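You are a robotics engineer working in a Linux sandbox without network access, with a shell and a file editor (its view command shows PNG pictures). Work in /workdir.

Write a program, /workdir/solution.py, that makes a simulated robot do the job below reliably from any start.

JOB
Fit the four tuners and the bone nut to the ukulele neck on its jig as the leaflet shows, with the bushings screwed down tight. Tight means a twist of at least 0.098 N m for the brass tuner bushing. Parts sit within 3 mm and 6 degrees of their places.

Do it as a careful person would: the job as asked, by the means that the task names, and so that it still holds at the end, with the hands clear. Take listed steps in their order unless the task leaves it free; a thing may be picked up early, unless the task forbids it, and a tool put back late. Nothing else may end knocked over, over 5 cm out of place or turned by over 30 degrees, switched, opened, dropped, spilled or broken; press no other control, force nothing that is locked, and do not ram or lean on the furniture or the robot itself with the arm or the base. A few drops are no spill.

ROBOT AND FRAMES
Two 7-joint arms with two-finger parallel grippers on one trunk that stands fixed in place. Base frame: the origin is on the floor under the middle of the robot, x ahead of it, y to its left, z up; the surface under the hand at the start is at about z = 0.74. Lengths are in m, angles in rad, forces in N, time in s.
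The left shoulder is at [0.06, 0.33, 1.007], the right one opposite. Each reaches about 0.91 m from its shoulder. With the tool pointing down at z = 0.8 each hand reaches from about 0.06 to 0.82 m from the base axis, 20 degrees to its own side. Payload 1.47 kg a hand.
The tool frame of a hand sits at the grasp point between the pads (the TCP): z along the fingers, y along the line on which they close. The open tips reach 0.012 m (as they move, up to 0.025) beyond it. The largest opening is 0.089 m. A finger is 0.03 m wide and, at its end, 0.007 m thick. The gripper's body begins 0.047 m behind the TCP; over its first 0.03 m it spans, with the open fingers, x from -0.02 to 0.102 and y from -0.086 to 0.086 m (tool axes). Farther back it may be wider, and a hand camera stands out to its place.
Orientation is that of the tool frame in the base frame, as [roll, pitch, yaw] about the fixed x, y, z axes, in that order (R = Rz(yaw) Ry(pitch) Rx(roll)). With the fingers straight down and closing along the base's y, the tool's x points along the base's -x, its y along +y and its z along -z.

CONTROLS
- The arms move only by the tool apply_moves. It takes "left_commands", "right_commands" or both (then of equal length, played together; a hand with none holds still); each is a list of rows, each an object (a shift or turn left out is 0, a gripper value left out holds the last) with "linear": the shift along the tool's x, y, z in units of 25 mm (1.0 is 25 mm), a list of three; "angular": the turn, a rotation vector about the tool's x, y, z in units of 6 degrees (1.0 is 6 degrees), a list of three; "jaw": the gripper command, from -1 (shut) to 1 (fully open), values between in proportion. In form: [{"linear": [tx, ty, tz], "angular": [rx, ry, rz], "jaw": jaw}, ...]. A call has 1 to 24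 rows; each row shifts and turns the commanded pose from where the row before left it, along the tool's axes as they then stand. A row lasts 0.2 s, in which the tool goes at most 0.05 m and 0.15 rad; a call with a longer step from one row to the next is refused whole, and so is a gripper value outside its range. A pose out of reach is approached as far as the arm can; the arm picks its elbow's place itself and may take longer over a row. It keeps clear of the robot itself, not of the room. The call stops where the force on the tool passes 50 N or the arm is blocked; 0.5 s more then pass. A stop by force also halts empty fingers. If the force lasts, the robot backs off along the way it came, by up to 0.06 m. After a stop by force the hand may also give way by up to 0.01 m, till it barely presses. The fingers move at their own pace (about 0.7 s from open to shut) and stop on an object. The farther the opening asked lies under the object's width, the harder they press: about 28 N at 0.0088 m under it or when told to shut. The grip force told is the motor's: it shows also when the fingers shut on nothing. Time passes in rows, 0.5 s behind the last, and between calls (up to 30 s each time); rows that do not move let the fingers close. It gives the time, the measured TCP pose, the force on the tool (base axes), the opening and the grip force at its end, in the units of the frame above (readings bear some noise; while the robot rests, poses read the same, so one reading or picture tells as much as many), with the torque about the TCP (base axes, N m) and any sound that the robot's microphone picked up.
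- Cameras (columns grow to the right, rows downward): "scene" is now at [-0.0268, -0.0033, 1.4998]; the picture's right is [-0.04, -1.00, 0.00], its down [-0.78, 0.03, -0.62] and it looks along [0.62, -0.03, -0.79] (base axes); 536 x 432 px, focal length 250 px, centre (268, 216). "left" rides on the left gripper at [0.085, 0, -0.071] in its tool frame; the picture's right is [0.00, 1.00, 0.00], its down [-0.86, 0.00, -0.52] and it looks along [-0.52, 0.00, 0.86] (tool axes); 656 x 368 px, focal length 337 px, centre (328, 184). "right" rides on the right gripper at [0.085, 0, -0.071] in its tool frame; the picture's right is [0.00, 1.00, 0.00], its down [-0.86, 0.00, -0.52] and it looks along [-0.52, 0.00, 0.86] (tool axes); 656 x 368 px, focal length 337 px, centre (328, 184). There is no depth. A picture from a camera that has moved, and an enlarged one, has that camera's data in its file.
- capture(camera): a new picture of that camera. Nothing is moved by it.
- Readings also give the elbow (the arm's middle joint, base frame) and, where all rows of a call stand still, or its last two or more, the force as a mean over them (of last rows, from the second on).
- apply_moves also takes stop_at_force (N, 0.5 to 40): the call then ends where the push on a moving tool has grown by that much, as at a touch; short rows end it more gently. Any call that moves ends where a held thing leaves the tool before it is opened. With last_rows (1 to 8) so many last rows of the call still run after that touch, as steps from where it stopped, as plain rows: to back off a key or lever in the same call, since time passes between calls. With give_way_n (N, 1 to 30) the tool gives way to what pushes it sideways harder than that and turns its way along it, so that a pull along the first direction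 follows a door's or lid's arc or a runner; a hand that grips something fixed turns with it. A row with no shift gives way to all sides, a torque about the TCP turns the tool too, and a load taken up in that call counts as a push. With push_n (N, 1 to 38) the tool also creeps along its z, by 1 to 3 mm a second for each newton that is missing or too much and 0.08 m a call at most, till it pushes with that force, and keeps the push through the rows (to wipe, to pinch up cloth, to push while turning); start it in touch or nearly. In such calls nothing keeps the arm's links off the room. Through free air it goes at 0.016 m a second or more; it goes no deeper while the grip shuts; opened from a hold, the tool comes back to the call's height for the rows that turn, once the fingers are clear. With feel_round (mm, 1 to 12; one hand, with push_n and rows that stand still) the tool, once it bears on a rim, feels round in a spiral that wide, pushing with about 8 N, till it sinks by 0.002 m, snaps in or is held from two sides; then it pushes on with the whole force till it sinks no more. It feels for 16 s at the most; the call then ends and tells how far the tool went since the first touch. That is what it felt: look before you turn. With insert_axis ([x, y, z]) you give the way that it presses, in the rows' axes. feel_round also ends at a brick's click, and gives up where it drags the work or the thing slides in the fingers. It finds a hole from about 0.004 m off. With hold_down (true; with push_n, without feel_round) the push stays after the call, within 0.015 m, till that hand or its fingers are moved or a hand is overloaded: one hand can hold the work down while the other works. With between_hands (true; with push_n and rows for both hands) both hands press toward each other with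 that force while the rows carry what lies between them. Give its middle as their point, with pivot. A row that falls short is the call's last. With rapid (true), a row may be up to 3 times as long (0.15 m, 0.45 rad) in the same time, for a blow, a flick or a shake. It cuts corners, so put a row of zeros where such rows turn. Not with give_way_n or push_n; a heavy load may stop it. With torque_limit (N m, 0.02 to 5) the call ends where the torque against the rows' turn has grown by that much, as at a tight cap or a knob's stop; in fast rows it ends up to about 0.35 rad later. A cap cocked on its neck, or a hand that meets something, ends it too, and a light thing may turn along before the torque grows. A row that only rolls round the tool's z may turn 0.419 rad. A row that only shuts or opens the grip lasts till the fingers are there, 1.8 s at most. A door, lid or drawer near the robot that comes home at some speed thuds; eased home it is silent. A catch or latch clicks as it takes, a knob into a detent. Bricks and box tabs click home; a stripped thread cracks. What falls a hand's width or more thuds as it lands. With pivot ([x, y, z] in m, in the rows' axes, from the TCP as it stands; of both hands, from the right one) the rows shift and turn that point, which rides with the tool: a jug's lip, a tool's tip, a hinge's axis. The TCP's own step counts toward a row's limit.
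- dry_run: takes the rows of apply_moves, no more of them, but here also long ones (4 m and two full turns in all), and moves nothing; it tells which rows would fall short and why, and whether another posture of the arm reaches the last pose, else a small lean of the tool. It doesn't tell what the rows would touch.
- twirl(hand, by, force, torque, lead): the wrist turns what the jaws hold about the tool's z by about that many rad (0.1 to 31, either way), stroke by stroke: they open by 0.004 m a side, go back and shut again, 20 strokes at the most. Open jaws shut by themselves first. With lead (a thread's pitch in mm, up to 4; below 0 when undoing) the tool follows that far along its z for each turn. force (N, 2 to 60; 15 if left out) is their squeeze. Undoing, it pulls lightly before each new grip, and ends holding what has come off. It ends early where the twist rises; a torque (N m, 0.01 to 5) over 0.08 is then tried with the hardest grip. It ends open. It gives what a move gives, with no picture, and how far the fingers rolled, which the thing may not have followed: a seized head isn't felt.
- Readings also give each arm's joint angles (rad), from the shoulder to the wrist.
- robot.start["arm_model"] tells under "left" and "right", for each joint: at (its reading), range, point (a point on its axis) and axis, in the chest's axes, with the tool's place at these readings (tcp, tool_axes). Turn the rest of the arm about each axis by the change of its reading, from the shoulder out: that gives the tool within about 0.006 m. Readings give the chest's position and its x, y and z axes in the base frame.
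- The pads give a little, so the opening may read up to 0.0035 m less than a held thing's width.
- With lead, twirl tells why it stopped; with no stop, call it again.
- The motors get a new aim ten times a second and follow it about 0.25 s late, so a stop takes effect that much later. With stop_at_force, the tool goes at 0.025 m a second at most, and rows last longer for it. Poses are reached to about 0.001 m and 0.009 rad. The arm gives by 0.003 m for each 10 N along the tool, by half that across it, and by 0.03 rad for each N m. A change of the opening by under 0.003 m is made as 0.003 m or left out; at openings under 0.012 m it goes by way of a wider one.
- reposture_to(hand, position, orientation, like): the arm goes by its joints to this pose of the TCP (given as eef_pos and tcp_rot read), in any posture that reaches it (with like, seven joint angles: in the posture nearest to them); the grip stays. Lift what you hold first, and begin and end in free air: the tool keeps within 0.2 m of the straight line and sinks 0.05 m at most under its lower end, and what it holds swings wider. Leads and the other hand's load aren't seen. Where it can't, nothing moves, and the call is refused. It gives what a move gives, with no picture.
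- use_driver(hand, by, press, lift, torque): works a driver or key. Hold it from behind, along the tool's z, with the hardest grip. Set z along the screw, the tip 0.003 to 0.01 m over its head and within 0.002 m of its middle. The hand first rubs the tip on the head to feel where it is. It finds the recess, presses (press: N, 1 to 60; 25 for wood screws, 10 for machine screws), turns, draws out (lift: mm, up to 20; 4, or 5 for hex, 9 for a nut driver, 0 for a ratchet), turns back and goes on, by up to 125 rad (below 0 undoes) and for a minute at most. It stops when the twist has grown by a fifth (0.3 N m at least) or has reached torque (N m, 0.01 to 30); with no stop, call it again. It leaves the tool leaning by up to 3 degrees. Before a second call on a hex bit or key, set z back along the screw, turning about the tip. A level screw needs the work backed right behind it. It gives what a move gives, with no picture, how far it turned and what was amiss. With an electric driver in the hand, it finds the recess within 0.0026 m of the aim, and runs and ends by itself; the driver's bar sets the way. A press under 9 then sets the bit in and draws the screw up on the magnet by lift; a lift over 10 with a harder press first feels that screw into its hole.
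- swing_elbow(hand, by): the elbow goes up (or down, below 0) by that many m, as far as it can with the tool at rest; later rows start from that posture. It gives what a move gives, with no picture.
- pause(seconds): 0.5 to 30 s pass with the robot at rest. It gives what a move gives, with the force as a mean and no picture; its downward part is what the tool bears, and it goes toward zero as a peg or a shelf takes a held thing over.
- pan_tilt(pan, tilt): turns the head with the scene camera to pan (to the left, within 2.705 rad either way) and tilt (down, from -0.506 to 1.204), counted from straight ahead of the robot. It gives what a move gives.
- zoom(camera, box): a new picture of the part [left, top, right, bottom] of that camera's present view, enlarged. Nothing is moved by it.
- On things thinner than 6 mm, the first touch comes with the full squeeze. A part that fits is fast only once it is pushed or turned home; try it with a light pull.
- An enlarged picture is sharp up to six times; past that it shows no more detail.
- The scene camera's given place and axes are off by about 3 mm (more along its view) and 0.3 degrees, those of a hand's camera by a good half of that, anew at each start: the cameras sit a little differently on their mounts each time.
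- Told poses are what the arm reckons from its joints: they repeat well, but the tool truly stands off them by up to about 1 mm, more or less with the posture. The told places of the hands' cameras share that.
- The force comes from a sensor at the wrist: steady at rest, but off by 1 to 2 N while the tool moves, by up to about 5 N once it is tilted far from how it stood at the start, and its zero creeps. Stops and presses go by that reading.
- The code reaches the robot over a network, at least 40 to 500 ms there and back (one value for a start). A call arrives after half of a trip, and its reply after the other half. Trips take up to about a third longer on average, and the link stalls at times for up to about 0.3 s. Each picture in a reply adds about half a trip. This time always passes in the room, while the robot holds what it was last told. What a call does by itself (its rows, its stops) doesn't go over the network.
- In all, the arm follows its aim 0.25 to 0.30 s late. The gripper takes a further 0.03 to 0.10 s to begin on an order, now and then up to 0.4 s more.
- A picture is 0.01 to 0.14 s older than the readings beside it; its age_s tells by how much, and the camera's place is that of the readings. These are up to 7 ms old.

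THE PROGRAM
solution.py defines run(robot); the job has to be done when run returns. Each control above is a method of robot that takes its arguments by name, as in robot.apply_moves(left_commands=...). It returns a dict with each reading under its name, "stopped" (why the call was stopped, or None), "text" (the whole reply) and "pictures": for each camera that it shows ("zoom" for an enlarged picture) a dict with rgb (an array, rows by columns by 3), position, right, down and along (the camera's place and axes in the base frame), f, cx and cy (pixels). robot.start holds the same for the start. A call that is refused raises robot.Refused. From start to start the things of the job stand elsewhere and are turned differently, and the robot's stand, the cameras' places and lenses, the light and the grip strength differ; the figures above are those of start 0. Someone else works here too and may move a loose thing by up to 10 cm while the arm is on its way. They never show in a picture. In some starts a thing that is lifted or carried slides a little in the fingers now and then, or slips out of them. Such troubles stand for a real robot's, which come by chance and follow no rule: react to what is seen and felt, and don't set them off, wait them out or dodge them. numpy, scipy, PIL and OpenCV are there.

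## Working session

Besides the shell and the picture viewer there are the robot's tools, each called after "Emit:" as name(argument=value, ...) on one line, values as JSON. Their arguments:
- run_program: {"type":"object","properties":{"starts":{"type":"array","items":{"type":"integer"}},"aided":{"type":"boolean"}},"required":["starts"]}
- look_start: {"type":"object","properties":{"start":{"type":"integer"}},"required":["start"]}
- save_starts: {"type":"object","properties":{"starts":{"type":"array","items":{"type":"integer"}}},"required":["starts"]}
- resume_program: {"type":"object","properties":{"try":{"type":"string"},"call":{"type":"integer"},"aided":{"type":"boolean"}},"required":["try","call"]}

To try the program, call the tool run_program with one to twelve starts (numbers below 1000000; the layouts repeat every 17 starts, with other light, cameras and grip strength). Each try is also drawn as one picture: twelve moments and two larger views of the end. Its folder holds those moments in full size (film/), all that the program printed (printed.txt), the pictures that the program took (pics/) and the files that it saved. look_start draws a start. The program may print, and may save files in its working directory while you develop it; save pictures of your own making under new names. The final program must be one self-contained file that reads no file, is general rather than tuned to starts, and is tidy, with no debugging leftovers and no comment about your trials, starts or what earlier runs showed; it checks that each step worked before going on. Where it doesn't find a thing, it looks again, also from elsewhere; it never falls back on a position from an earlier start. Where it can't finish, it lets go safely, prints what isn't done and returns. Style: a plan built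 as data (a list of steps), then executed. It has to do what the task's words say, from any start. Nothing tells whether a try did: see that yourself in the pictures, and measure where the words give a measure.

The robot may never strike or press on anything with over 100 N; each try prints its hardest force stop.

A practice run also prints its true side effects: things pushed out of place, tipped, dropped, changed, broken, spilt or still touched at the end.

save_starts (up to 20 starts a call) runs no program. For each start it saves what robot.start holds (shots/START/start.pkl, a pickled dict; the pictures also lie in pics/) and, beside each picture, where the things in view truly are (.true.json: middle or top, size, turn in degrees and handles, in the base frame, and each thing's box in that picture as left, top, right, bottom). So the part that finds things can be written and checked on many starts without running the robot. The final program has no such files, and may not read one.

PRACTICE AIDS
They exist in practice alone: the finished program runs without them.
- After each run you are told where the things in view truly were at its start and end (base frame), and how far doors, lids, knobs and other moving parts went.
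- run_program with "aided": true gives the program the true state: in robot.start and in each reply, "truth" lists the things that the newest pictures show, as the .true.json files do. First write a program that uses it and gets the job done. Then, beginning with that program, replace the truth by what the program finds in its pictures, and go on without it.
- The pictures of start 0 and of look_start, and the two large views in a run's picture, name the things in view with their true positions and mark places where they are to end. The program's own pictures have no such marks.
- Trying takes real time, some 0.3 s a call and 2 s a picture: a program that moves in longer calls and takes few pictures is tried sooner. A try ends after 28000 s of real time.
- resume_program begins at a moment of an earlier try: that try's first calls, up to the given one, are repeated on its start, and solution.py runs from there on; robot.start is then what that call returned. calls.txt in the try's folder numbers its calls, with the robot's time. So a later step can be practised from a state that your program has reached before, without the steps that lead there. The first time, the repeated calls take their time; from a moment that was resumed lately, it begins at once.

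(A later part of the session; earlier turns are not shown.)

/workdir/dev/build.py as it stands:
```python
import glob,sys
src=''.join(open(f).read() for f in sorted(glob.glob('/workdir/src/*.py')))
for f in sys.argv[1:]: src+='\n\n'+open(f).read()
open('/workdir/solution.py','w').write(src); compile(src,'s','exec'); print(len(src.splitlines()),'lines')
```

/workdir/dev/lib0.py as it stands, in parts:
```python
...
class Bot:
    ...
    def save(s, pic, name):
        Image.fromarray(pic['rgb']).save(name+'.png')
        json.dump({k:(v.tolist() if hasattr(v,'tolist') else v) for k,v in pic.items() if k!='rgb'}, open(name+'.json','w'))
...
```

```bash
cd /workdir && export OMP_NUM_THREADS=1 OPENBLAS_NUM_THREADS=1 && python3 dev/build.py && rm -rf dev/src_025 && cp -r src dev/src_025 && cp solution.py dev/final_025.py && grep -n "open(\|truth\|print(" solution.py; python3 -m pyflakes solution.py 2>&1 | head; (timeout 500 python3 dev/k1.py 7 13 2>&1 | tail -20); md5sum solution.py dev/final_025.py
```

```text
1993 lines
1979:        print(f'{name}: {trouble}')
1993:    print('Not done: ' + '; '.join(undone) if undone else 'Done: tuners, neck, bushings and nut are fitted.')
python3.13: No module named pyflakes
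   l bushing [340. -38. 746.] tilt 0 cost 8.0 w 12 o 20 lean 0 off -0 bite 2.5 then NoneH
   r bushing [ 563. -240.  764.] tilt 0 cost 10.0 w 12 o 20 lean 0 off -6 bite 2.5 then NoneH
   r bushing [340. -98. 746.] tilt 0 cost 8.0 w 12 o 20 lean 0 off 0 bite 2.5 then NoneH
   r nut [ 647. -314.  754.] tilt 33 cost 6.6 w 6 o 14 lean 36 off -2 bite 6.3 then 0
   r nut [385. -38. 745.] tilt 0 cost 9.8 w 6 o 14 lean 0 off 0 bite 1.8 then Noner0 r-90 Done: tuners, neck, bushings and nut are fitted.
    476 calls 99 pics 15 takes 24 s
--- 13 scan 12 
   l tuner [558.  -1. 778.] tilt 0 cost 8.1 w 20 o 28 lean 0 off 0 bite 1.7 then None
   l tuner [587. -64. 778.] tilt 0 cost 8.1 w 20 o 28 lean 0 off 0 bite 1.7 then None
   l tuner [427. -62. 760.] tilt 0 cost 8.1 w 20 o 28 lean 0 off 0 bite 1.8 then None
   r tuner [ 597. -225.  751.] tilt 88 cost 26.1 w 45 o 53 lean 10 off -11 bite 8.5 then 70
   l tuner [399. -57. 760.] tilt 0 cost 8.1 w 20 o 28 lean 0 off -0 bite 1.7 then None
   l bushing [384.  63. 746.] tilt 0 cost 8.0 w 12 o 20 lean 0 off 0 bite 2.5 then NoneH
   l bushing [384.  63. 746.] tilt 0 cost 8.0 w 12 o 20 lean 0 off 0 bite 2.5 then NoneH
   l bushing [384.   3. 746.] tilt 0 cost 8.0 w 12 o 20 lean 0 off 0 bite 2.5 then NoneH
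   l bushing [339. 103. 746.] tilt 0 cost 8.0 w 12 o 20 lean 0 off 0 bite 2.5 then NoneH
   r nut [ 702. -177.  743.] tilt 89 cost 50.1 w 36 o 44 lean 0 off 6 bite 3.3 then 0
   r nut [384.  63. 743.] tilt 90 cost 18.8 w 36 o 44 lean 0 off -10 bite 1.0 then 70
   r nut [399.  23. 745.] tilt 0 cost 9.8 w 6 o 14 lean 0 off 0 bite 1.8 then Noner0 r-90 Done: tuners, neck, bushings and nut are fitted.
    521 calls 105 pics 17 takes 30 s
45abe3dcdd49ac8b4542fb2f435ccf66  solution.py
45abe3dcdd49ac8b4542fb2f435ccf66  dev/final_025.py
```

Emit:
run_program(starts=[128,129,130,131,132,133,134,135,136,137,138,139], aided=false)

```text
start 128: the program ran to its end; ended at 2102 s after 845 calls; force stops 0; side effects: none; picture: runs/025_start128/film.png
truly, at the start (base frame, m): ukulele tuner middle [0.558, 0.173, 0.778], turned -180.0 degrees; ukulele tuner middle [0.558, 0.098, 0.778], turned -180.0 degrees; ukulele tuner middle [0.558, 0.023, 0.778], turned -180.0 degrees; ukulele tuner middle [0.656, 0.01, 0.778], turned 106.0 degrees; ukulele neck middle [0.495, 0.112, 0.777], turned -90.0 degrees; white bone nut middle [0.634, -0.088, 0.763], turned -110.0 degrees; brass tuner bushing middle [0.697, 0.109, 0.746], turned 95.0 degrees; brass tuner bushing middle [0.656, 0.256, 0.764], turned 139.0 degrees; brass tuner bushing middle [0.695, -0.1, 0.746], turned 79.0 degrees; brass tuner bushing middle [0.603, 0.166, 0.764], turned 98.0 degrees; polishing cloth middle [0.544, 0.43, 0.76], its own corners [[0.553, 0.39, 0.741], [0.618, 0.45, 0.741], [0.566, 0.371, 0.765], [0.422, 0.464, 0.741]], 22% lying open; tuner jig board middle [0.575, 0.112, 0.755], turned -90.0 degrees; brass baseplate middle [0.5, -0.202, 0.747], turned -90.0 degrees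; wax tin middle [0.74, 0.392, 0.76], turned -90.0 degrees; wound coil middle [0.585, -0.193, 0.746], turned -90.0 degrees; ukulele neck leaflet middle [0.823, 0.088, 0.873], turned -90.0 degrees
truly, at the end (base frame, m): ukulele tuner middle [0.584, 0.271, 0.778], turned 87.0 degrees; ukulele tuner middle [0.646, 0.224, 0.778], turned -92.0 degrees; ukulele tuner middle [0.646, 0.27, 0.778], turned -92.0 degrees; ukulele tuner middle [0.584, 0.225, 0.778], turned 87.0 degrees; ukulele neck middle [0.615, 0.113, 0.78], turned -90.0 degrees; white bone nut middle [0.616, 0.181, 0.788], turned -90.0 degrees; brass tuner bushing middle [0.633, 0.224, 0.785], turned -102.0 degrees; brass tuner bushing middle [0.633, 0.27, 0.785], turned -108.0 degrees; brass tuner bushing middle [0.598, 0.27, 0.785], turned -56.0 degrees; brass tuner bushing middle [0.598, 0.224, 0.785], turned 8.0 degrees; polishing cloth middle [0.544, 0.43, 0.76], its own corners [[0.553, 0.39, 0.741], [0.618, 0.45, 0.741], [0.566, 0.371, 0.765], [0.422, 0.464, 0.741]], 22% lying open; brass baseplate middle [0.5, -0.202, 0.747], turned -90.0 degrees; ceramic bar magnet middle [0.6, -0.527, 0.744], turned -90.0 degrees; maple spacer middle [0.65, -0.527, 0.744], turned -90.0 degrees; wound coil middle [0.585, -0.193, 0.746], turned -90.0 degrees
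Done: tuners, neck, bushings and nut are fitted.

start 129: the program ran to its end; ended at 2178 s after 865 calls; force stops 0; side effects: none; picture: runs/025_start129/film.png
truly, at the start (base frame, m): ukulele tuner middle [0.477, -0.054, 0.76], turned 70.0 degrees; ukulele tuner middle [0.626, -0.122, 0.778], turned -151.0 degrees; ukulele tuner middle [0.482, 0.026, 0.76], turned -22.0 degrees; ukulele tuner middle [0.675, -0.12, 0.778], turned -167.0 degrees; ukulele neck middle [0.545, -0.037, 0.777], turned -90.0 degrees; white bone nut middle [0.579, -0.26, 0.755], turned 166.0 degrees; brass tuner bushing middle [0.734, 0.088, 0.764], turned 118.0 degrees; brass tuner bushing middle [0.701, -0.029, 0.764], turned -7.0 degrees; brass tuner bushing middle [0.712, 0.022, 0.764], turned 128.0 degrees; brass tuner bushing middle [0.677, -0.064, 0.764], turned 113.0 degrees; brass baseplate middle [0.55, -0.352, 0.747], turned -90.0 degrees; wound coil middle [0.635, -0.342, 0.746], turned -90.0 degrees; wound coil middle [0.693, -0.342, 0.746], turned -90.0 degrees; polishing cloth middle [0.594, 0.28, 0.76], its own corners [[0.603, 0.24, 0.741], [0.668, 0.3, 0.741], [0.615, 0.221, 0.765], [0.472, 0.314, 0.741]], 22% lying open; cream pickup cover middle [0.77, -0.347, 0.752], turned -90.0 degrees; tuner jig board middle [0.625, -0.038, 0.755], turned -90.0 degrees
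truly, at the end (base frame, m): ukulele tuner middle [0.634, 0.121, 0.778], turned 87.0 degrees; ukulele tuner middle [0.635, 0.075, 0.778], turned 87.0 degrees; ukulele tuner middle [0.696, 0.074, 0.778], turned -92.0 degrees; ukulele tuner middle [0.696, 0.12, 0.778], turned -92.0 degrees; ukulele neck middle [0.666, -0.037, 0.78], turned -90.0 degrees; white bone nut middle [0.666, 0.031, 0.788], turned 90.0 degrees; brass tuner bushing middle [0.683, 0.12, 0.785], turned -97.0 degrees; brass tuner bushing middle [0.648, 0.12, 0.785], turned 180.0 degrees; brass tuner bushing middle [0.683, 0.074, 0.785], turned -70.0 degrees; brass tuner bushing middle [0.648, 0.074, 0.785], turned 81.0 degrees; brass baseplate middle [0.55, -0.352, 0.747], turned -90.0 degrees; black tone knob middle [0.588, 0.522, 0.756], turned -90.0 degrees; polishing cloth middle [0.594, 0.28, 0.76], its own corners [[0.603, 0.24, 0.741], [0.668, 0.3, 0.741], [0.615, 0.221, 0.765], [0.472, 0.314, 0.741]], 22% lying open; wound coil middle [0.635, -0.342, 0.746], turned -90.0 degrees; knurled cap nut middle [0.65, 0.52, 0.754], turned -90.0 degrees
stand the nut in its slot: the nut does not lie as was thought
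Done: tuners, neck, bushings and nut are fitted.

start 130: the program ran to its end; ended at 2454 s after 914 calls; force stops 0; side effects: none; picture: runs/025_start130/film.png
truly, at the start (base frame, m): ukulele tuner middle [0.473, -0.043, 0.76], turned 64.0 degrees; ukulele tuner middle [0.603, -0.138, 0.778], turned 10.0 degrees; ukulele tuner middle [0.62, 0.044, 0.778], turned -45.0 degrees; ukulele tuner middle [0.691, -0.115, 0.778], turned 77.0 degrees; ukulele neck middle [0.545, -0.037, 0.777], turned -90.0 degrees; white bone nut middle [0.734, -0.018, 0.763], turned -34.0 degrees; brass tuner bushing middle [0.719, 0.058, 0.764], turned -74.0 degrees; brass tuner bushing middle [0.665, -0.034, 0.764], turned 142.0 degrees; brass tuner bushing middle [0.685, 0.009, 0.764], turned 75.0 degrees; brass tuner bushing middle [0.724, -0.24, 0.764], turned -83.0 degrees; polishing cloth middle [0.594, 0.28, 0.76], its own corners [[0.603, 0.24, 0.741], [0.668, 0.3, 0.741], [0.615, 0.221, 0.765], [0.472, 0.314, 0.741]], 22% lying open; brass baseplate middle [0.55, -0.352, 0.747], turned -90.0 degrees; tuner jig board middle [0.625, -0.038, 0.755], turned -90.0 degrees; wound coil middle [0.635, -0.342, 0.746], turned -90.0 degrees; wound coil middle [0.693, -0.342, 0.746], turned -90.0 degrees; cream pickup cover middle [0.77, -0.347, 0.752], turned -90.0 degrees
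truly, at the end (base frame, m): ukulele tuner middle [0.696, 0.12, 0.778], turned -93.0 degrees; ukulele tuner middle [0.634, 0.075, 0.778], turned 87.0 degrees; ukulele tuner middle [0.634, 0.121, 0.778], turned 87.0 degrees; ukulele tuner middle [0.696, 0.074, 0.778], turned -93.0 degrees; ukulele neck middle [0.665, -0.037, 0.78], turned -90.0 degrees; white bone nut middle [0.665, 0.033, 0.788], turned -91.0 degrees; brass tuner bushing middle [0.683, 0.121, 0.785], turned 99.0 degrees; brass tuner bushing middle [0.648, 0.075, 0.785], turned -165.0 degrees; brass tuner bushing middle [0.683, 0.074, 0.785], turned -144.0 degrees; brass tuner bushing middle [0.648, 0.121, 0.785], turned 129.0 degrees; brass baseplate middle [0.55, -0.352, 0.747], turned -90.0 degrees; black tone knob middle [0.588, 0.522, 0.756], turned -90.0 degrees; polishing cloth middle [0.594, 0.28, 0.76], its own corners [[0.603, 0.24, 0.741], [0.668, 0.3, 0.741], [0.615, 0.221, 0.765], [0.472, 0.314, 0.741]], 22% lying open; wound coil middle [0.635, -0.342, 0.746], turned -90.0 degrees; knurled cap nut middle [0.65, 0.52, 0.754], turned -90.0 degrees
Done: tuners, neck, bushings and nut are fitted.

start 131: the program ran to its end; ended at 2502 s after 980 calls; force stops 0; side effects: none; picture: runs/025_start131/film.png
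truly, at the start (base frame, m): ukulele tuner middle [0.634, 0.108, 0.778], turned 90.0 degrees; ukulele tuner middle [0.608, 0.049, 0.778], turned -180.0 degrees; ukulele tuner middle [0.473, 0.079, 0.76], turned -137.0 degrees; ukulele tuner middle [0.773, 0.025, 0.75], turned -87.0 degrees; ukulele neck middle [0.545, 0.063, 0.777], turned -90.0 degrees; white bone nut middle [0.661, 0.06, 0.763], turned -53.0 degrees; brass tuner bushing middle [0.603, 0.189, 0.764], turned 139.0 degrees; brass tuner bushing middle [0.724, 0.169, 0.764], turned -49.0 degrees; brass tuner bushing middle [0.704, 0.085, 0.764], turned -132.0 degrees; brass tuner bushing middle [0.755, 0.122, 0.746], turned -120.0 degrees; brass baseplate middle [0.55, -0.252, 0.747], turned -90.0 degrees; tuner jig board middle [0.625, 0.062, 0.755], turned -90.0 degrees; wound coil middle [0.635, -0.242, 0.746], turned -90.0 degrees; wound coil middle [0.693, -0.242, 0.746], turned -90.0 degrees; polishing cloth middle [0.594, 0.38, 0.76], its own corners [[0.603, 0.34, 0.741], [0.668, 0.4, 0.741], [0.615, 0.321, 0.765], [0.472, 0.414, 0.741]], 22% lying open; cream pickup cover middle [0.77, -0.247, 0.752], turned -90.0 degrees
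truly, at the end (base frame, m): ukulele tuner middle [0.697, 0.174, 0.778], turned -92.0 degrees; ukulele tuner middle [0.696, 0.22, 0.778], turned -92.0 degrees; ukulele tuner middle [0.634, 0.175, 0.778], turned 88.0 degrees; ukulele tuner middle [0.634, 0.221, 0.778], turned 87.0 degrees; ukulele neck middle [0.666, 0.062, 0.78], turned -90.0 degrees; white bone nut middle [0.667, 0.131, 0.788], turned -90.0 degrees; brass tuner bushing middle [0.683, 0.174, 0.785], turned -6.0 degrees; brass tuner bushing middle [0.683, 0.22, 0.785], turned 170.0 degrees; brass tuner bushing middle [0.648, 0.174, 0.785], turned 134.0 degrees; brass tuner bushing middle [0.648, 0.22, 0.785], turned -92.0 degrees; polishing cloth middle [0.594, 0.38, 0.76], its own corners [[0.603, 0.34, 0.741], [0.668, 0.4, 0.741], [0.615, 0.321, 0.765], [0.472, 0.414, 0.741]], 22% lying open; brass baseplate middle [0.55, -0.252, 0.747], turned -90.0 degrees; black tone knob middle [0.588, 0.622, 0.756], turned -90.0 degrees; ceramic bar magnet middle [0.65, -0.577, 0.744], turned -90.0 degrees
Done: tuners, neck, bushings and nut are fitted.

start 132: the program ran to its end; ended at 2053 s after 845 calls; force stops 0; side effects: none; picture: runs/025_start132/film.png
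truly, at the start (base frame, m): ukulele tuner middle [0.427, -0.062, 0.76], turned -127.0 degrees; ukulele tuner middle [0.558, -0.001, 0.778], turned -180.0 degrees; ukulele tuner middle [0.587, -0.064, 0.778], turned -108.0 degrees; ukulele tuner middle [0.597, -0.225, 0.75], turned -169.0 degrees; ukulele neck middle [0.495, 0.013, 0.777], turned -90.0 degrees; white bone nut middle [0.702, -0.177, 0.743], turned 10.0 degrees; brass tuner bushing middle [0.623, 0.072, 0.764], turned -144.0 degrees; brass tuner bushing middle [0.706, -0.087, 0.746], turned -151.0 degrees; brass tuner bushing middle [0.634, -0.07, 0.764], turned 7.0 degrees; brass tuner bushing middle [0.638, -0.013, 0.764], turned 159.0 degrees; brass baseplate middle [0.5, -0.302, 0.747], turned -90.0 degrees; wound coil middle [0.585, -0.292, 0.746], turned -90.0 degrees; polishing cloth middle [0.544, 0.33, 0.76], its own corners [[0.553, 0.29, 0.741], [0.618, 0.35, 0.741], [0.565, 0.271, 0.765], [0.422, 0.364, 0.741]], 22% lying open; wound coil middle [0.643, -0.292, 0.746], turned -90.0 degrees; tuner jig board middle [0.575, 0.012, 0.755], turned -90.0 degrees; cream pickup cover middle [0.72, -0.297, 0.752], turned -90.0 degrees
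truly, at the end (base frame, m): ukulele tuner middle [0.584, 0.125, 0.778], turned 87.0 degrees; ukulele tuner middle [0.646, 0.124, 0.778], turned -93.0 degrees; ukulele tuner middle [0.646, 0.17, 0.778], turned -93.0 degrees; ukulele tuner middle [0.584, 0.171, 0.778], turned 87.0 degrees; ukulele neck middle [0.615, 0.012, 0.78], turned -90.0 degrees; white bone nut middle [0.615, 0.081, 0.788], turned 90.0 degrees; brass tuner bushing middle [0.633, 0.124, 0.785], turned 96.0 degrees; brass tuner bushing middle [0.633, 0.17, 0.785], turned 43.0 degrees; brass tuner bushing middle [0.598, 0.124, 0.785], turned -154.0 degrees; brass tuner bushing middle [0.598, 0.17, 0.785], turned -46.0 degrees; brass baseplate middle [0.5, -0.302, 0.747], turned -90.0 degrees; polishing cloth middle [0.544, 0.33, 0.76], its own corners [[0.553, 0.29, 0.741], [0.618, 0.35, 0.741], [0.565, 0.271, 0.765], [0.422, 0.364, 0.741]], 22% lying open; black tone knob middle [0.538, 0.572, 0.756], turned -90.0 degrees; wound coil middle [0.585, -0.292, 0.746], turned -90.0 degrees; knurled cap nut middle [0.6, 0.57, 0.754], turned -90.0 degrees; ceramic bar magnet middle [0.6, -0.627, 0.744], turned -90.0 degrees
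Done: tuners, neck, bushings and nut are fitted.

start 133: the program ran to its end; ended at 2098 s after 839 calls; force stops 0; side effects: none; picture: runs/025_start133/film.png
truly, at the start (base frame, m): ukulele tuner middle [0.558, 0.024, 0.778], turned -180.0 degrees; ukulele tuner middle [0.579, -0.113, 0.778], turned 137.0 degrees; ukulele tuner middle [0.425, -0.11, 0.76], turned 125.0 degrees; ukulele tuner middle [0.58, -0.235, 0.778], turned -6.0 degrees; ukulele neck middle [0.495, -0.037, 0.777], turned -90.0 degrees; white bone nut middle [0.681, -0.236, 0.763], turned 170.0 degrees; brass tuner bushing middle [0.652, 0.085, 0.764], turned -42.0 degrees; brass tuner bushing middle [0.629, -0.04, 0.764], turned 123.0 degrees; brass tuner bushing middle [0.697, -0.107, 0.746], turned -136.0 degrees; brass tuner bushing middle [0.631, 0.012, 0.764], turned 38.0 degrees; brass baseplate middle [0.5, -0.352, 0.747], turned -90.0 degrees; wound coil middle [0.585, -0.342, 0.746], turned -90.0 degrees; wound coil middle [0.643, -0.342, 0.746], turned -90.0 degrees; polishing cloth middle [0.544, 0.28, 0.76], its own corners [[0.553, 0.24, 0.741], [0.618, 0.3, 0.741], [0.565, 0.221, 0.765], [0.422, 0.314, 0.741]], 22% lying open; tuner jig board middle [0.575, -0.038, 0.755], turned -90.0 degrees; cream pickup cover middle [0.72, -0.347, 0.752], turned -90.0 degrees
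truly, at the end (base frame, m): ukulele tuner middle [0.646, 0.12, 0.778], turned -93.0 degrees; ukulele tuner middle [0.646, 0.074, 0.778], turned -92.0 degrees; ukulele tuner middle [0.584, 0.075, 0.778], turned 87.0 degrees; ukulele tuner middle [0.584, 0.121, 0.778], turned 87.0 degrees; ukulele neck middle [0.615, -0.037, 0.78], turned -90.0 degrees; white bone nut middle [0.615, 0.032, 0.788], turned 90.0 degrees; brass tuner bushing middle [0.598, 0.074, 0.785], turned 96.0 degrees; brass tuner bushing middle [0.633, 0.12, 0.785], turned 29.0 degrees; brass tuner bushing middle [0.633, 0.074, 0.785], turned 9.0 degrees; brass tuner bushing middle [0.598, 0.12, 0.785], turned -60.0 degrees; brass baseplate middle [0.5, -0.352, 0.747], turned -90.0 degrees; black tone knob middle [0.538, 0.522, 0.756], turned -90.0 degrees; polishing cloth middle [0.544, 0.28, 0.76], its own corners [[0.553, 0.24, 0.741], [0.618, 0.3, 0.741], [0.565, 0.221, 0.765], [0.422, 0.314, 0.741]], 22% lying open; wound coil middle [0.585, -0.342, 0.746], turned -90.0 degrees; knurled cap nut middle [0.6, 0.52, 0.754], turned -90.0 degrees; wound coil middle [0.643, -0.342, 0.746], turned -90.0 degrees
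Done: tuners, neck, bushings and nut are fitted.

start 134: the program ran to its end; ended at 2034 s after 807 calls; force stops 0; side effects: none; picture: runs/025_start134/film.png
truly, at the start (base frame, m): ukulele tuner middle [0.558, 0.024, 0.778], turned -180.0 degrees; ukulele tuner middle [0.426, -0.136, 0.76], turned 174.0 degrees; ukulele tuner middle [0.558, -0.126, 0.778], turned -180.0 degrees; ukulele tuner middle [0.64, -0.237, 0.778], turned 100.0 degrees; ukulele neck middle [0.495, -0.037, 0.777], turned -90.0 degrees; white bone nut middle [0.685, -0.062, 0.763], turned -48.0 degrees; brass tuner bushing middle [0.634, -0.132, 0.764], turned -76.0 degrees; brass tuner bushing middle [0.621, -0.032, 0.764], turned 36.0 degrees; brass tuner bushing middle [0.676, 0.06, 0.764], turned -105.0 degrees; brass tuner bushing middle [0.563, 0.089, 0.764], turned -66.0 degrees; brass baseplate middle [0.5, -0.352, 0.747], turned -90.0 degrees; tuner jig board middle [0.575, -0.038, 0.755], turned -90.0 degrees; wound coil middle [0.585, -0.342, 0.746], turned -90.0 degrees; wound coil middle [0.643, -0.342, 0.746], turned -90.0 degrees; polishing cloth middle [0.544, 0.28, 0.76], its own corners [[0.553, 0.24, 0.741], [0.618, 0.3, 0.741], [0.565, 0.221, 0.765], [0.422, 0.314, 0.741]], 22% lying open; cream pickup cover middle [0.72, -0.347, 0.752], turned -90.0 degrees
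truly, at the end (base frame, m): ukulele tuner middle [0.646, 0.12, 0.778], turned -93.0 degrees; ukulele tuner middle [0.584, 0.075, 0.778], turned 87.0 degrees; ukulele tuner middle [0.646, 0.074, 0.778], turned -93.0 degrees; ukulele tuner middle [0.583, 0.121, 0.778], turned 87.0 degrees; ukulele neck middle [0.615, -0.037, 0.78], turned -90.0 degrees; white bone nut middle [0.615, 0.032, 0.788], turned -90.0 degrees; brass tuner bushing middle [0.632, 0.074, 0.785], turned 174.0 degrees; brass tuner bushing middle [0.597, 0.121, 0.785], turned -80.0 degrees; brass tuner bushing middle [0.597, 0.074, 0.785], turned 75.0 degrees; brass tuner bushing middle [0.632, 0.12, 0.785], turned -162.0 degrees; brass baseplate middle [0.5, -0.352, 0.747], turned -90.0 degrees; black tone knob middle [0.538, 0.522, 0.756], turned -90.0 degrees; polishing cloth middle [0.544, 0.28, 0.76], its own corners [[0.553, 0.24, 0.741], [0.618, 0.3, 0.741], [0.565, 0.221, 0.765], [0.422, 0.314, 0.741]], 22% lying open; wound coil middle [0.585, -0.342, 0.746], turned -90.0 degrees; knurled cap nut middle [0.6, 0.52, 0.754], turned -90.0 degrees; wound coil middle [0.643, -0.342, 0.746], turned -90.0 degrees
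Done: tuners, neck, bushings and nut are fitted.

start 135: the program ran to its end; ended at 2586 s after 992 calls; force stops 0; side effects: none; picture: runs/025_start135/film.png
truly, at the start (base frame, m): ukulele tuner middle [0.559, 0.073, 0.778], turned -15.0 degrees; ukulele tuner middle [0.558, -0.001, 0.778], turned -180.0 degrees; ukulele tuner middle [0.397, -0.016, 0.76], turned 61.0 degrees; ukulele tuner middle [0.622, -0.046, 0.778], turned -12.0 degrees; ukulele neck middle [0.495, 0.013, 0.777], turned -90.0 degrees; white bone nut middle [0.701, -0.217, 0.745], turned 48.0 degrees; brass tuner bushing middle [0.705, -0.061, 0.746], turned -61.0 degrees; brass tuner bushing middle [0.675, 0.115, 0.764], turned -70.0 degrees; brass tuner bushing middle [0.654, -0.098, 0.764], turned -75.0 degrees; brass tuner bushing middle [0.639, 0.05, 0.764], turned 91.0 degrees; brass baseplate middle [0.5, -0.302, 0.747], turned -90.0 degrees; wound coil middle [0.585, -0.292, 0.746], turned -90.0 degrees; wound coil middle [0.643, -0.292, 0.746], turned -90.0 degrees; tuner jig board middle [0.575, 0.012, 0.755], turned -90.0 degrees; polishing cloth middle [0.544, 0.33, 0.76], its own corners [[0.553, 0.29, 0.741], [0.618, 0.35, 0.741], [0.565, 0.271, 0.765], [0.422, 0.364, 0.741]], 22% lying open; cream pickup cover middle [0.72, -0.297, 0.752], turned -90.0 degrees
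truly, at the end (base frame, m): ukulele tuner middle [0.584, 0.125, 0.778], turned 87.0 degrees; ukulele tuner middle [0.646, 0.124, 0.778], turned -92.0 degrees; ukulele tuner middle [0.584, 0.171, 0.778], turned 86.0 degrees; ukulele tuner middle [0.646, 0.17, 0.778], turned -93.0 degrees; ukulele neck middle [0.614, 0.013, 0.78], turned -90.0 degrees; white bone nut middle [0.615, 0.082, 0.788], turned -90.0 degrees; brass tuner bushing middle [0.598, 0.171, 0.785], turned -50.0 degrees; brass tuner bushing middle [0.598, 0.125, 0.785], turned -158.0 degrees; brass tuner bushing middle [0.633, 0.17, 0.785], turned 86.0 degrees; brass tuner bushing middle [0.632, 0.124, 0.785], turned -121.0 degrees; brass baseplate middle [0.5, -0.302, 0.747], turned -90.0 degrees; polishing cloth middle [0.544, 0.33, 0.76], its own corners [[0.553, 0.29, 0.741], [0.618, 0.35, 0.741], [0.565, 0.271, 0.765], [0.422, 0.364, 0.741]], 22% lying open; black tone knob middle [0.538, 0.572, 0.756], turned -90.0 degrees; wound coil middle [0.585, -0.292, 0.746], turned -90.0 degrees; knurled cap nut middle [0.6, 0.57, 0.754], turned -90.0 degrees; ceramic bar magnet middle [0.6, -0.627, 0.744], turned -90.0 degrees
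put bushing 3 on its post: the bushing slipped in the fingers
have the hands empty: the bushing has fallen
put bushing 4 on its post: the bushing slipped in the fingers
have the hands empty: the bushing has fallen
put bushing 4 on its post: the bushing slipped in the fingers
have the hands empty: the bushing has fallen
Done: tuners, neck, bushings and nut are fitted.

start 136: the program ran to its end; ended at 2262 s after 864 calls; force stops 0; side effects: none; picture: runs/025_start136/film.png
truly, at the start (base frame, m): ukulele tuner middle [0.436, 0.072, 0.76], turned 18.0 degrees; ukulele tuner middle [0.587, 0.069, 0.778], turned 81.0 degrees; ukulele tuner middle [0.558, -0.076, 0.778], turned -180.0 degrees; ukulele tuner middle [0.722, -0.051, 0.75], turned -62.0 degrees; ukulele neck middle [0.495, 0.013, 0.777], turned -90.0 degrees; white bone nut middle [0.701, -0.213, 0.745], turned 14.0 degrees; brass tuner bushing middle [0.592, 0.165, 0.764], turned -118.0 degrees; brass tuner bushing middle [0.614, 0.028, 0.764], turned 83.0 degrees; brass tuner bushing middle [0.674, 0.093, 0.764], turned -149.0 degrees; brass tuner bushing middle [0.594, -0.12, 0.764], turned 82.0 degrees; polishing cloth middle [0.544, 0.33, 0.76], its own corners [[0.553, 0.29, 0.741], [0.618, 0.35, 0.741], [0.565, 0.271, 0.765], [0.422, 0.364, 0.741]], 22% lying open; tuner jig board middle [0.575, 0.012, 0.755], turned -90.0 degrees; brass baseplate middle [0.5, -0.302, 0.747], turned -90.0 degrees; wax tin middle [0.74, 0.293, 0.76], turned -90.0 degrees; wound coil middle [0.585, -0.292, 0.746], turned -90.0 degrees
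truly, at the end (base frame, m): ukulele tuner middle [0.646, 0.17, 0.778], turned -93.0 degrees; ukulele tuner middle [0.646, 0.124, 0.778], turned -92.0 degrees; ukulele tuner middle [0.584, 0.125, 0.778], turned 87.0 degrees; ukulele tuner middle [0.584, 0.171, 0.778], turned 86.0 degrees; ukulele neck middle [0.615, 0.012, 0.78], turned -90.0 degrees; white bone nut middle [0.615, 0.081, 0.788], turned -90.0 degrees; brass tuner bushing middle [0.597, 0.171, 0.785], turned 70.0 degrees; brass tuner bushing middle [0.597, 0.124, 0.785], turned -29.0 degrees; brass tuner bushing middle [0.632, 0.17, 0.785], turned 155.0 degrees; brass tuner bushing middle [0.632, 0.124, 0.785], turned -67.0 degrees; brass baseplate middle [0.5, -0.302, 0.747], turned -90.0 degrees; polishing cloth middle [0.544, 0.33, 0.76], its own corners [[0.553, 0.29, 0.741], [0.618, 0.35, 0.741], [0.565, 0.271, 0.765], [0.422, 0.364, 0.741]], 22% lying open; black tone knob middle [0.538, 0.572, 0.756], turned -90.0 degrees; wound coil middle [0.585, -0.292, 0.746], turned -90.0 degrees; knurled cap nut middle [0.6, 0.57, 0.754], turned -90.0 degrees; ceramic bar magnet middle [0.6, -0.627, 0.744], turned -90.0 degrees
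Done: tuners, neck, bushings and nut are fitted.

start 137: the program ran to its end; ended at 2496 s after 1022 calls; force stops 0; side effects: none; picture: runs/025_start137/film.png
truly, at the start (base frame, m): ukulele tuner middle [0.422, 0.075, 0.76], turned -123.0 degrees; ukulele tuner middle [0.558, 0.099, 0.778], turned -180.0 degrees; ukulele tuner middle [0.42, 0.016, 0.76], turned 165.0 degrees; ukulele tuner middle [0.684, 0.047, 0.778], turned -150.0 degrees; ukulele neck middle [0.495, 0.113, 0.777], turned -90.0 degrees; white bone nut middle [0.566, -0.11, 0.745], turned 100.0 degrees; brass tuner bushing middle [0.656, -0.115, 0.746], turned -29.0 degrees; brass tuner bushing middle [0.703, -0.034, 0.746], turned -109.0 degrees; brass tuner bushing middle [0.602, 0.04, 0.764], turned -88.0 degrees; brass tuner bushing middle [0.602, 0.118, 0.764], turned -9.0 degrees; brass baseplate middle [0.5, -0.202, 0.747], turned -90.0 degrees; wound coil middle [0.585, -0.192, 0.746], turned -90.0 degrees; wound coil middle [0.643, -0.192, 0.746], turned -90.0 degrees; cream pickup cover middle [0.72, -0.197, 0.752], turned -90.0 degrees; tuner jig board middle [0.575, 0.112, 0.755], turned -90.0 degrees; ceramic bar magnet middle [0.6, -0.527, 0.744], turned -90.0 degrees
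truly, at the end (base frame, m): ukulele tuner middle [0.584, 0.225, 0.778], turned 87.0 degrees; ukulele tuner middle [0.646, 0.224, 0.778], turned -92.0 degrees; ukulele tuner middle [0.584, 0.271, 0.778], turned 87.0 degrees; ukulele tuner middle [0.646, 0.27, 0.778], turned -92.0 degrees; ukulele neck middle [0.615, 0.113, 0.78], turned -90.0 degrees; white bone nut middle [0.615, 0.182, 0.788], turned 90.0 degrees; brass tuner bushing middle [0.597, 0.271, 0.785], turned 47.0 degrees; brass tuner bushing middle [0.632, 0.27, 0.785], turned 45.0 degrees; brass tuner bushing middle [0.632, 0.225, 0.785], turned -48.0 degrees; brass tuner bushing middle [0.597, 0.225, 0.785], turned -169.0 degrees; polishing cloth middle [0.544, 0.43, 0.76], its own corners [[0.553, 0.39, 0.741], [0.618, 0.45, 0.741], [0.565, 0.371, 0.765], [0.422, 0.464, 0.741]], 22% lying open; brass baseplate middle [0.5, -0.202, 0.747], turned -90.0 degrees; ceramic bar magnet middle [0.6, -0.527, 0.744], turned -90.0 degrees; black tone knob middle [0.538, 0.672, 0.756], turned -90.0 degrees; maple spacer middle [0.65, -0.527, 0.744], turned -90.0 degrees; wound coil middle [0.585, -0.192, 0.746], turned -90.0 degrees
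stand tuner 3 in its pocket: the tuner would not go in
stand the nut in its slot: the nut does not lie as was thought
Done: tuners, neck, bushings and nut are fitted.

start 138: the program ran to its end; ended at 2327 s after 849 calls; force stops 0; side effects: none; picture: runs/025_start138/film.png
truly, at the start (base frame, m): ukulele tuner middle [0.558, 0.074, 0.778], turned -180.0 degrees; ukulele tuner middle [0.403, 0.004, 0.76], turned 76.0 degrees; ukulele tuner middle [0.573, -0.086, 0.778], turned -145.0 degrees; ukulele tuner middle [0.606, 0.077, 0.778], turned -16.0 degrees; ukulele neck middle [0.495, 0.013, 0.777], turned -90.0 degrees; white bone nut middle [0.698, 0.073, 0.745], turned -166.0 degrees; brass tuner bushing middle [0.63, -0.108, 0.764], turned 28.0 degrees; brass tuner bushing middle [0.61, -0.03, 0.764], turned 58.0 degrees; brass tuner bushing middle [0.673, -0.123, 0.764], turned -7.0 degrees; brass tuner bushing middle [0.596, -0.179, 0.764], turned 105.0 degrees; brass baseplate middle [0.5, -0.302, 0.747], turned -90.0 degrees; wound coil middle [0.585, -0.292, 0.746], turned -90.0 degrees; wound coil middle [0.643, -0.292, 0.746], turned -90.0 degrees; tuner jig board middle [0.575, 0.012, 0.755], turned -90.0 degrees; polishing cloth middle [0.544, 0.33, 0.76], its own corners [[0.553, 0.29, 0.741], [0.618, 0.35, 0.741], [0.565, 0.271, 0.765], [0.422, 0.364, 0.741]], 22% lying open
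truly, at the end (base frame, m): ukulele tuner middle [0.584, 0.171, 0.778], turned 87.0 degrees; ukulele tuner middle [0.584, 0.125, 0.778], turned 87.0 degrees; ukulele tuner middle [0.646, 0.17, 0.778], turned -92.0 degrees; ukulele tuner middle [0.646, 0.124, 0.778], turned -92.0 degrees; ukulele neck middle [0.615, 0.013, 0.78], turned -90.0 degrees; white bone nut middle [0.615, 0.082, 0.788], turned -91.0 degrees; brass tuner bushing middle [0.632, 0.124, 0.785], turned -179.0 degrees; brass tuner bushing middle [0.598, 0.171, 0.785], turned -148.0 degrees; brass tuner bushing middle [0.632, 0.171, 0.785], turned -136.0 degrees; brass tuner bushing middle [0.598, 0.125, 0.785], turned 120.0 degrees; brass baseplate middle [0.5, -0.302, 0.747], turned -90.0 degrees; polishing cloth middle [0.544, 0.33, 0.76], its own corners [[0.553, 0.29, 0.741], [0.618, 0.35, 0.741], [0.565, 0.271, 0.765], [0.422, 0.364, 0.741]], 22% lying open; black tone knob middle [0.538, 0.572, 0.756], turned -90.0 degrees; wound coil middle [0.585, -0.292, 0.746], turned -90.0 degrees; knurled cap nut middle [0.6, 0.57, 0.754], turned -90.0 degrees; ceramic bar magnet middle [0.6, -0.627, 0.744], turned -90.0 degrees
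Done: tuners, neck, bushings and nut are fitted.

start 139: the program ran to its end; ended at 2155 s after 840 calls; force stops 0; side effects: none; picture: runs/025_start139/film.png
truly, at the start (base frame, m): ukulele tuner middle [0.558, 0.024, 0.778], turned -180.0 degrees; ukulele tuner middle [0.584, -0.076, 0.778], turned 175.0 degrees; ukulele tuner middle [0.408, -0.072, 0.76], turned -131.0 degrees; ukulele tuner middle [0.713, -0.11, 0.76], turned -127.0 degrees; ukulele neck middle [0.495, -0.037, 0.777], turned -90.0 degrees; white bone nut middle [0.626, -0.023, 0.763], turned -107.0 degrees; brass tuner bushing middle [0.697, -0.175, 0.746], turned -120.0 degrees; brass tuner bushing middle [0.618, -0.072, 0.764], turned 143.0 degrees; brass tuner bushing middle [0.633, -0.222, 0.764], turned 46.0 degrees; brass tuner bushing middle [0.679, -0.028, 0.764], turned 24.0 degrees; polishing cloth middle [0.544, 0.28, 0.76], its own corners [[0.553, 0.24, 0.741], [0.618, 0.3, 0.741], [0.565, 0.221, 0.765], [0.422, 0.314, 0.741]], 22% lying open; tuner jig board middle [0.575, -0.038, 0.755], turned -90.0 degrees; brass baseplate middle [0.5, -0.352, 0.747], turned -90.0 degrees; wound coil middle [0.585, -0.342, 0.746], turned -90.0 degrees; wax tin middle [0.74, 0.243, 0.76], turned -90.0 degrees; wound coil middle [0.643, -0.342, 0.746], turned -90.0 degrees
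truly, at the end (base frame, m): ukulele tuner middle [0.584, 0.075, 0.778], turned 88.0 degrees; ukulele tuner middle [0.646, 0.074, 0.778], turned -92.0 degrees; ukulele tuner middle [0.584, 0.121, 0.778], turned 86.0 degrees; ukulele tuner middle [0.646, 0.12, 0.778], turned -92.0 degrees; ukulele neck middle [0.615, -0.037, 0.78], turned -90.0 degrees; white bone nut middle [0.616, 0.032, 0.788], turned 90.0 degrees; brass tuner bushing middle [0.598, 0.075, 0.785], turned 44.0 degrees; brass tuner bushing middle [0.633, 0.12, 0.785], turned -60.0 degrees; brass tuner bushing middle [0.598, 0.121, 0.785], turned -119.0 degrees; brass tuner bushing middle [0.633, 0.074, 0.785], turned -58.0 degrees; brass baseplate middle [0.5, -0.352, 0.747], turned -90.0 degrees; black tone knob middle [0.538, 0.522, 0.756], turned -90.0 degrees; polishing cloth middle [0.544, 0.28, 0.76], its own corners [[0.553, 0.24, 0.741], [0.618, 0.3, 0.741], [0.565, 0.221, 0.765], [0.422, 0.314, 0.741]], 22% lying open; wound coil middle [0.585, -0.342, 0.746], turned -90.0 degrees; wound coil middle [0.643, -0.342, 0.746], turned -90.0 degrees; knurled cap nut middle [0.66, 0.52, 0.754], turned -90.0 degrees
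Done: tuners, neck, bushings and nut are fitted.
```

```bash
cd /workdir && md5sum solution.py dev/final_025.py && ls runs/025_start135 && grep -n -i twirl runs/025_start135/calls.txt | head -8 | cut -c1-400; for s in $(seq 128 139); do echo -n "$s twirls: $(grep -c -i twirl runs/025_start$s/calls.txt) torque stops: "; grep -i twirl runs/025_start$s/calls.txt | grep -c -i "stopped.*torque\|torque against\|twist"; done
```

```text
45abe3dcdd49ac8b4542fb2f435ccf66  solution.py
45abe3dcdd49ac8b4542fb2f435ccf66  dev/final_025.py
calls.txt
film
film.png
pics
printed.txt
solution.py
432:432 854.6 s twirl
437:437 908.2 s twirl
443:443 953.9 s twirl
449:449 985.3 s twirl
455:455 1018.4 s twirl
460:460 1048.3 s twirl
538:538 1224.4 s twirl
544:544 1279.3 s twirl
128 twirls: 23 torque stops: 0
129 twirls: 22 torque stops: 0
130 twirls: 24 torque stops: 0
131 twirls: 24 torque stops: 0
132 twirls: 24 torque stops: 0
133 twirls: 23 torque stops: 0
134 twirls: 22 torque stops: 0
135 twirls: 24 torque stops: 0
136 twirls: 25 torque stops: 0
137 twirls: 21 torque stops: 0
138 twirls: 24 torque stops: 0
139 twirls: 23 torque stops: 0
```

View /workdir/runs/025_start135/film.png

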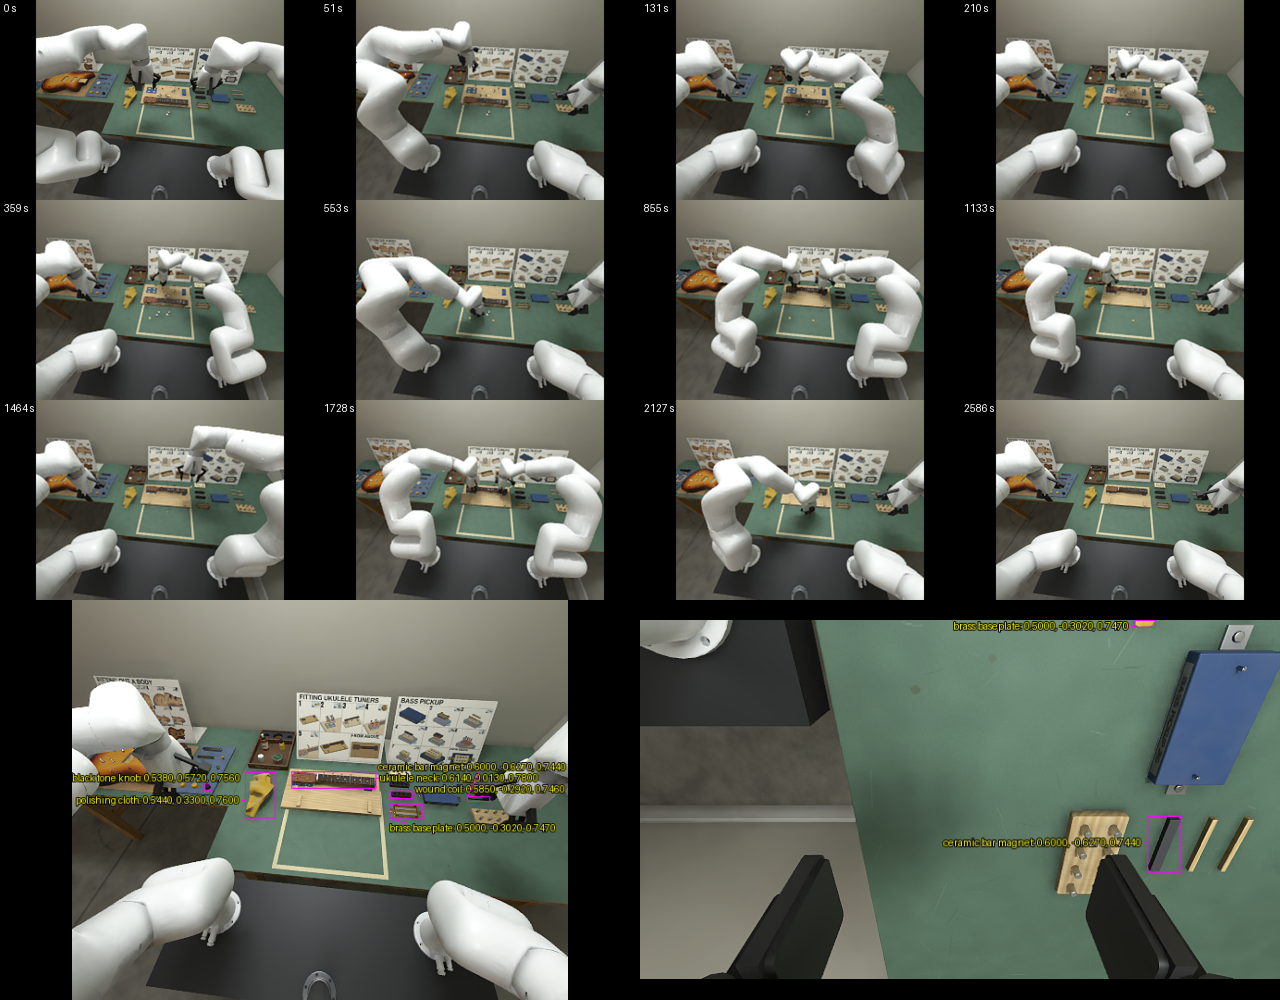

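View /workdir/runs/025_start137/film.png

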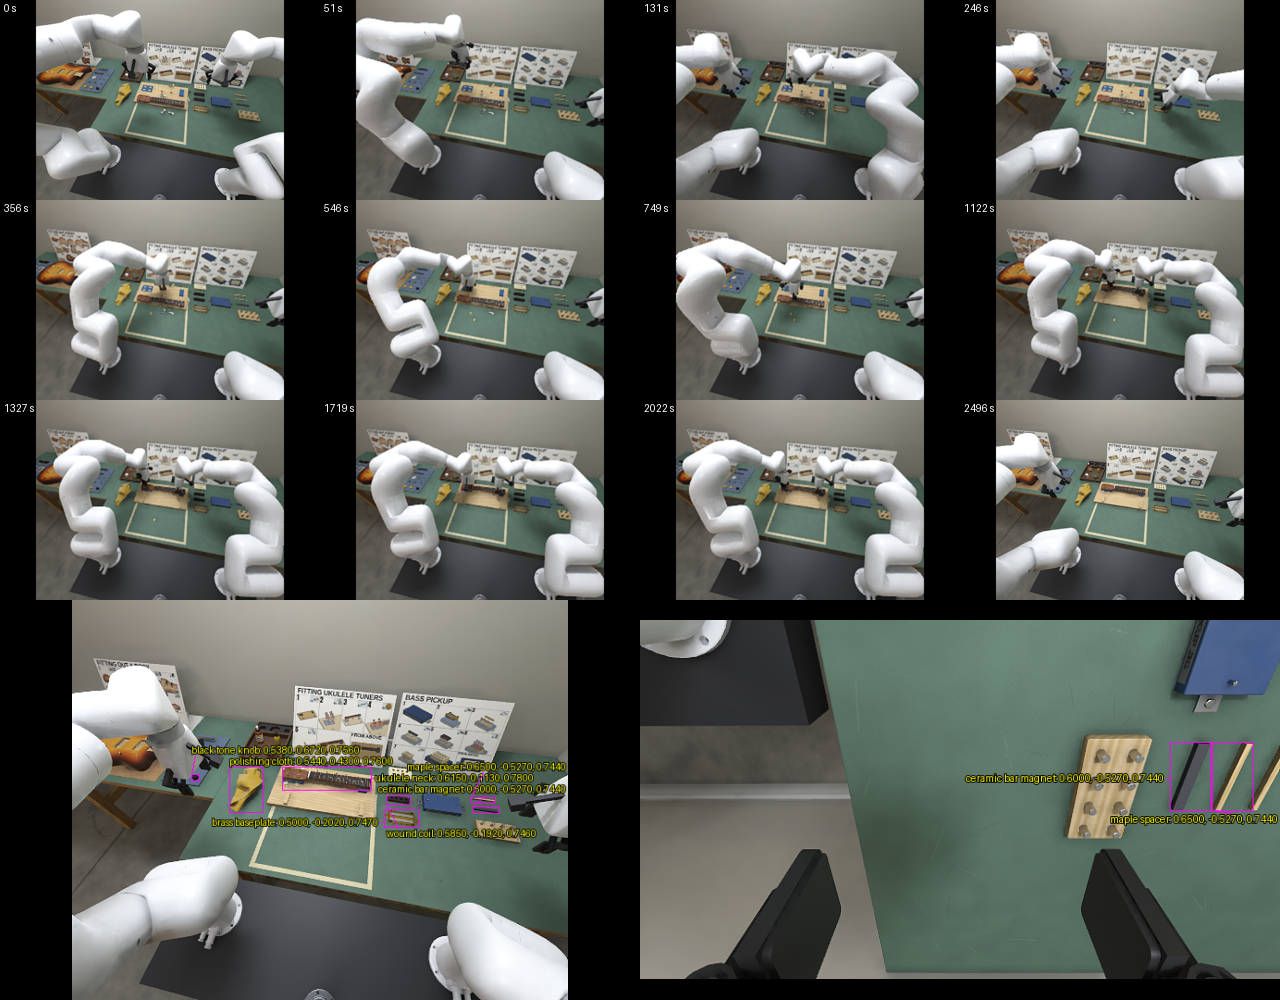

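```bash
cd /workdir && grep -h -i "twirl" runs/024_start*/printed.txt | sed -E 's/[0-9.]+/N/g' | cut -c1-260 | sort | uniq -c | sort -rn | head -12; grep -h -i "torque" runs/024_start116/printed.txt | head -3 | cut -c1-400
python3 - <<'E'
import glob
from PIL import Image, ImageDraw
W,H=492,276
sheet=Image.new('RGB',(3*W,4*H))
for i,s in enumerate(range(128,140)):
    f=sorted(glob.glob(f'runs/025_start{s}/pics/*zoom*.png'))[-1]
    im=Image.open(f).convert('RGB').resize((W,H),Image.LANCZOS); ImageDraw.Draw(im).text((4,4),str(s),fill='yellow')
    sheet.paste(im,((i%3)*W,(i//3)*H))
sheet.save('dev/final_025_ends.png')
E
```

```text
(no output)
```

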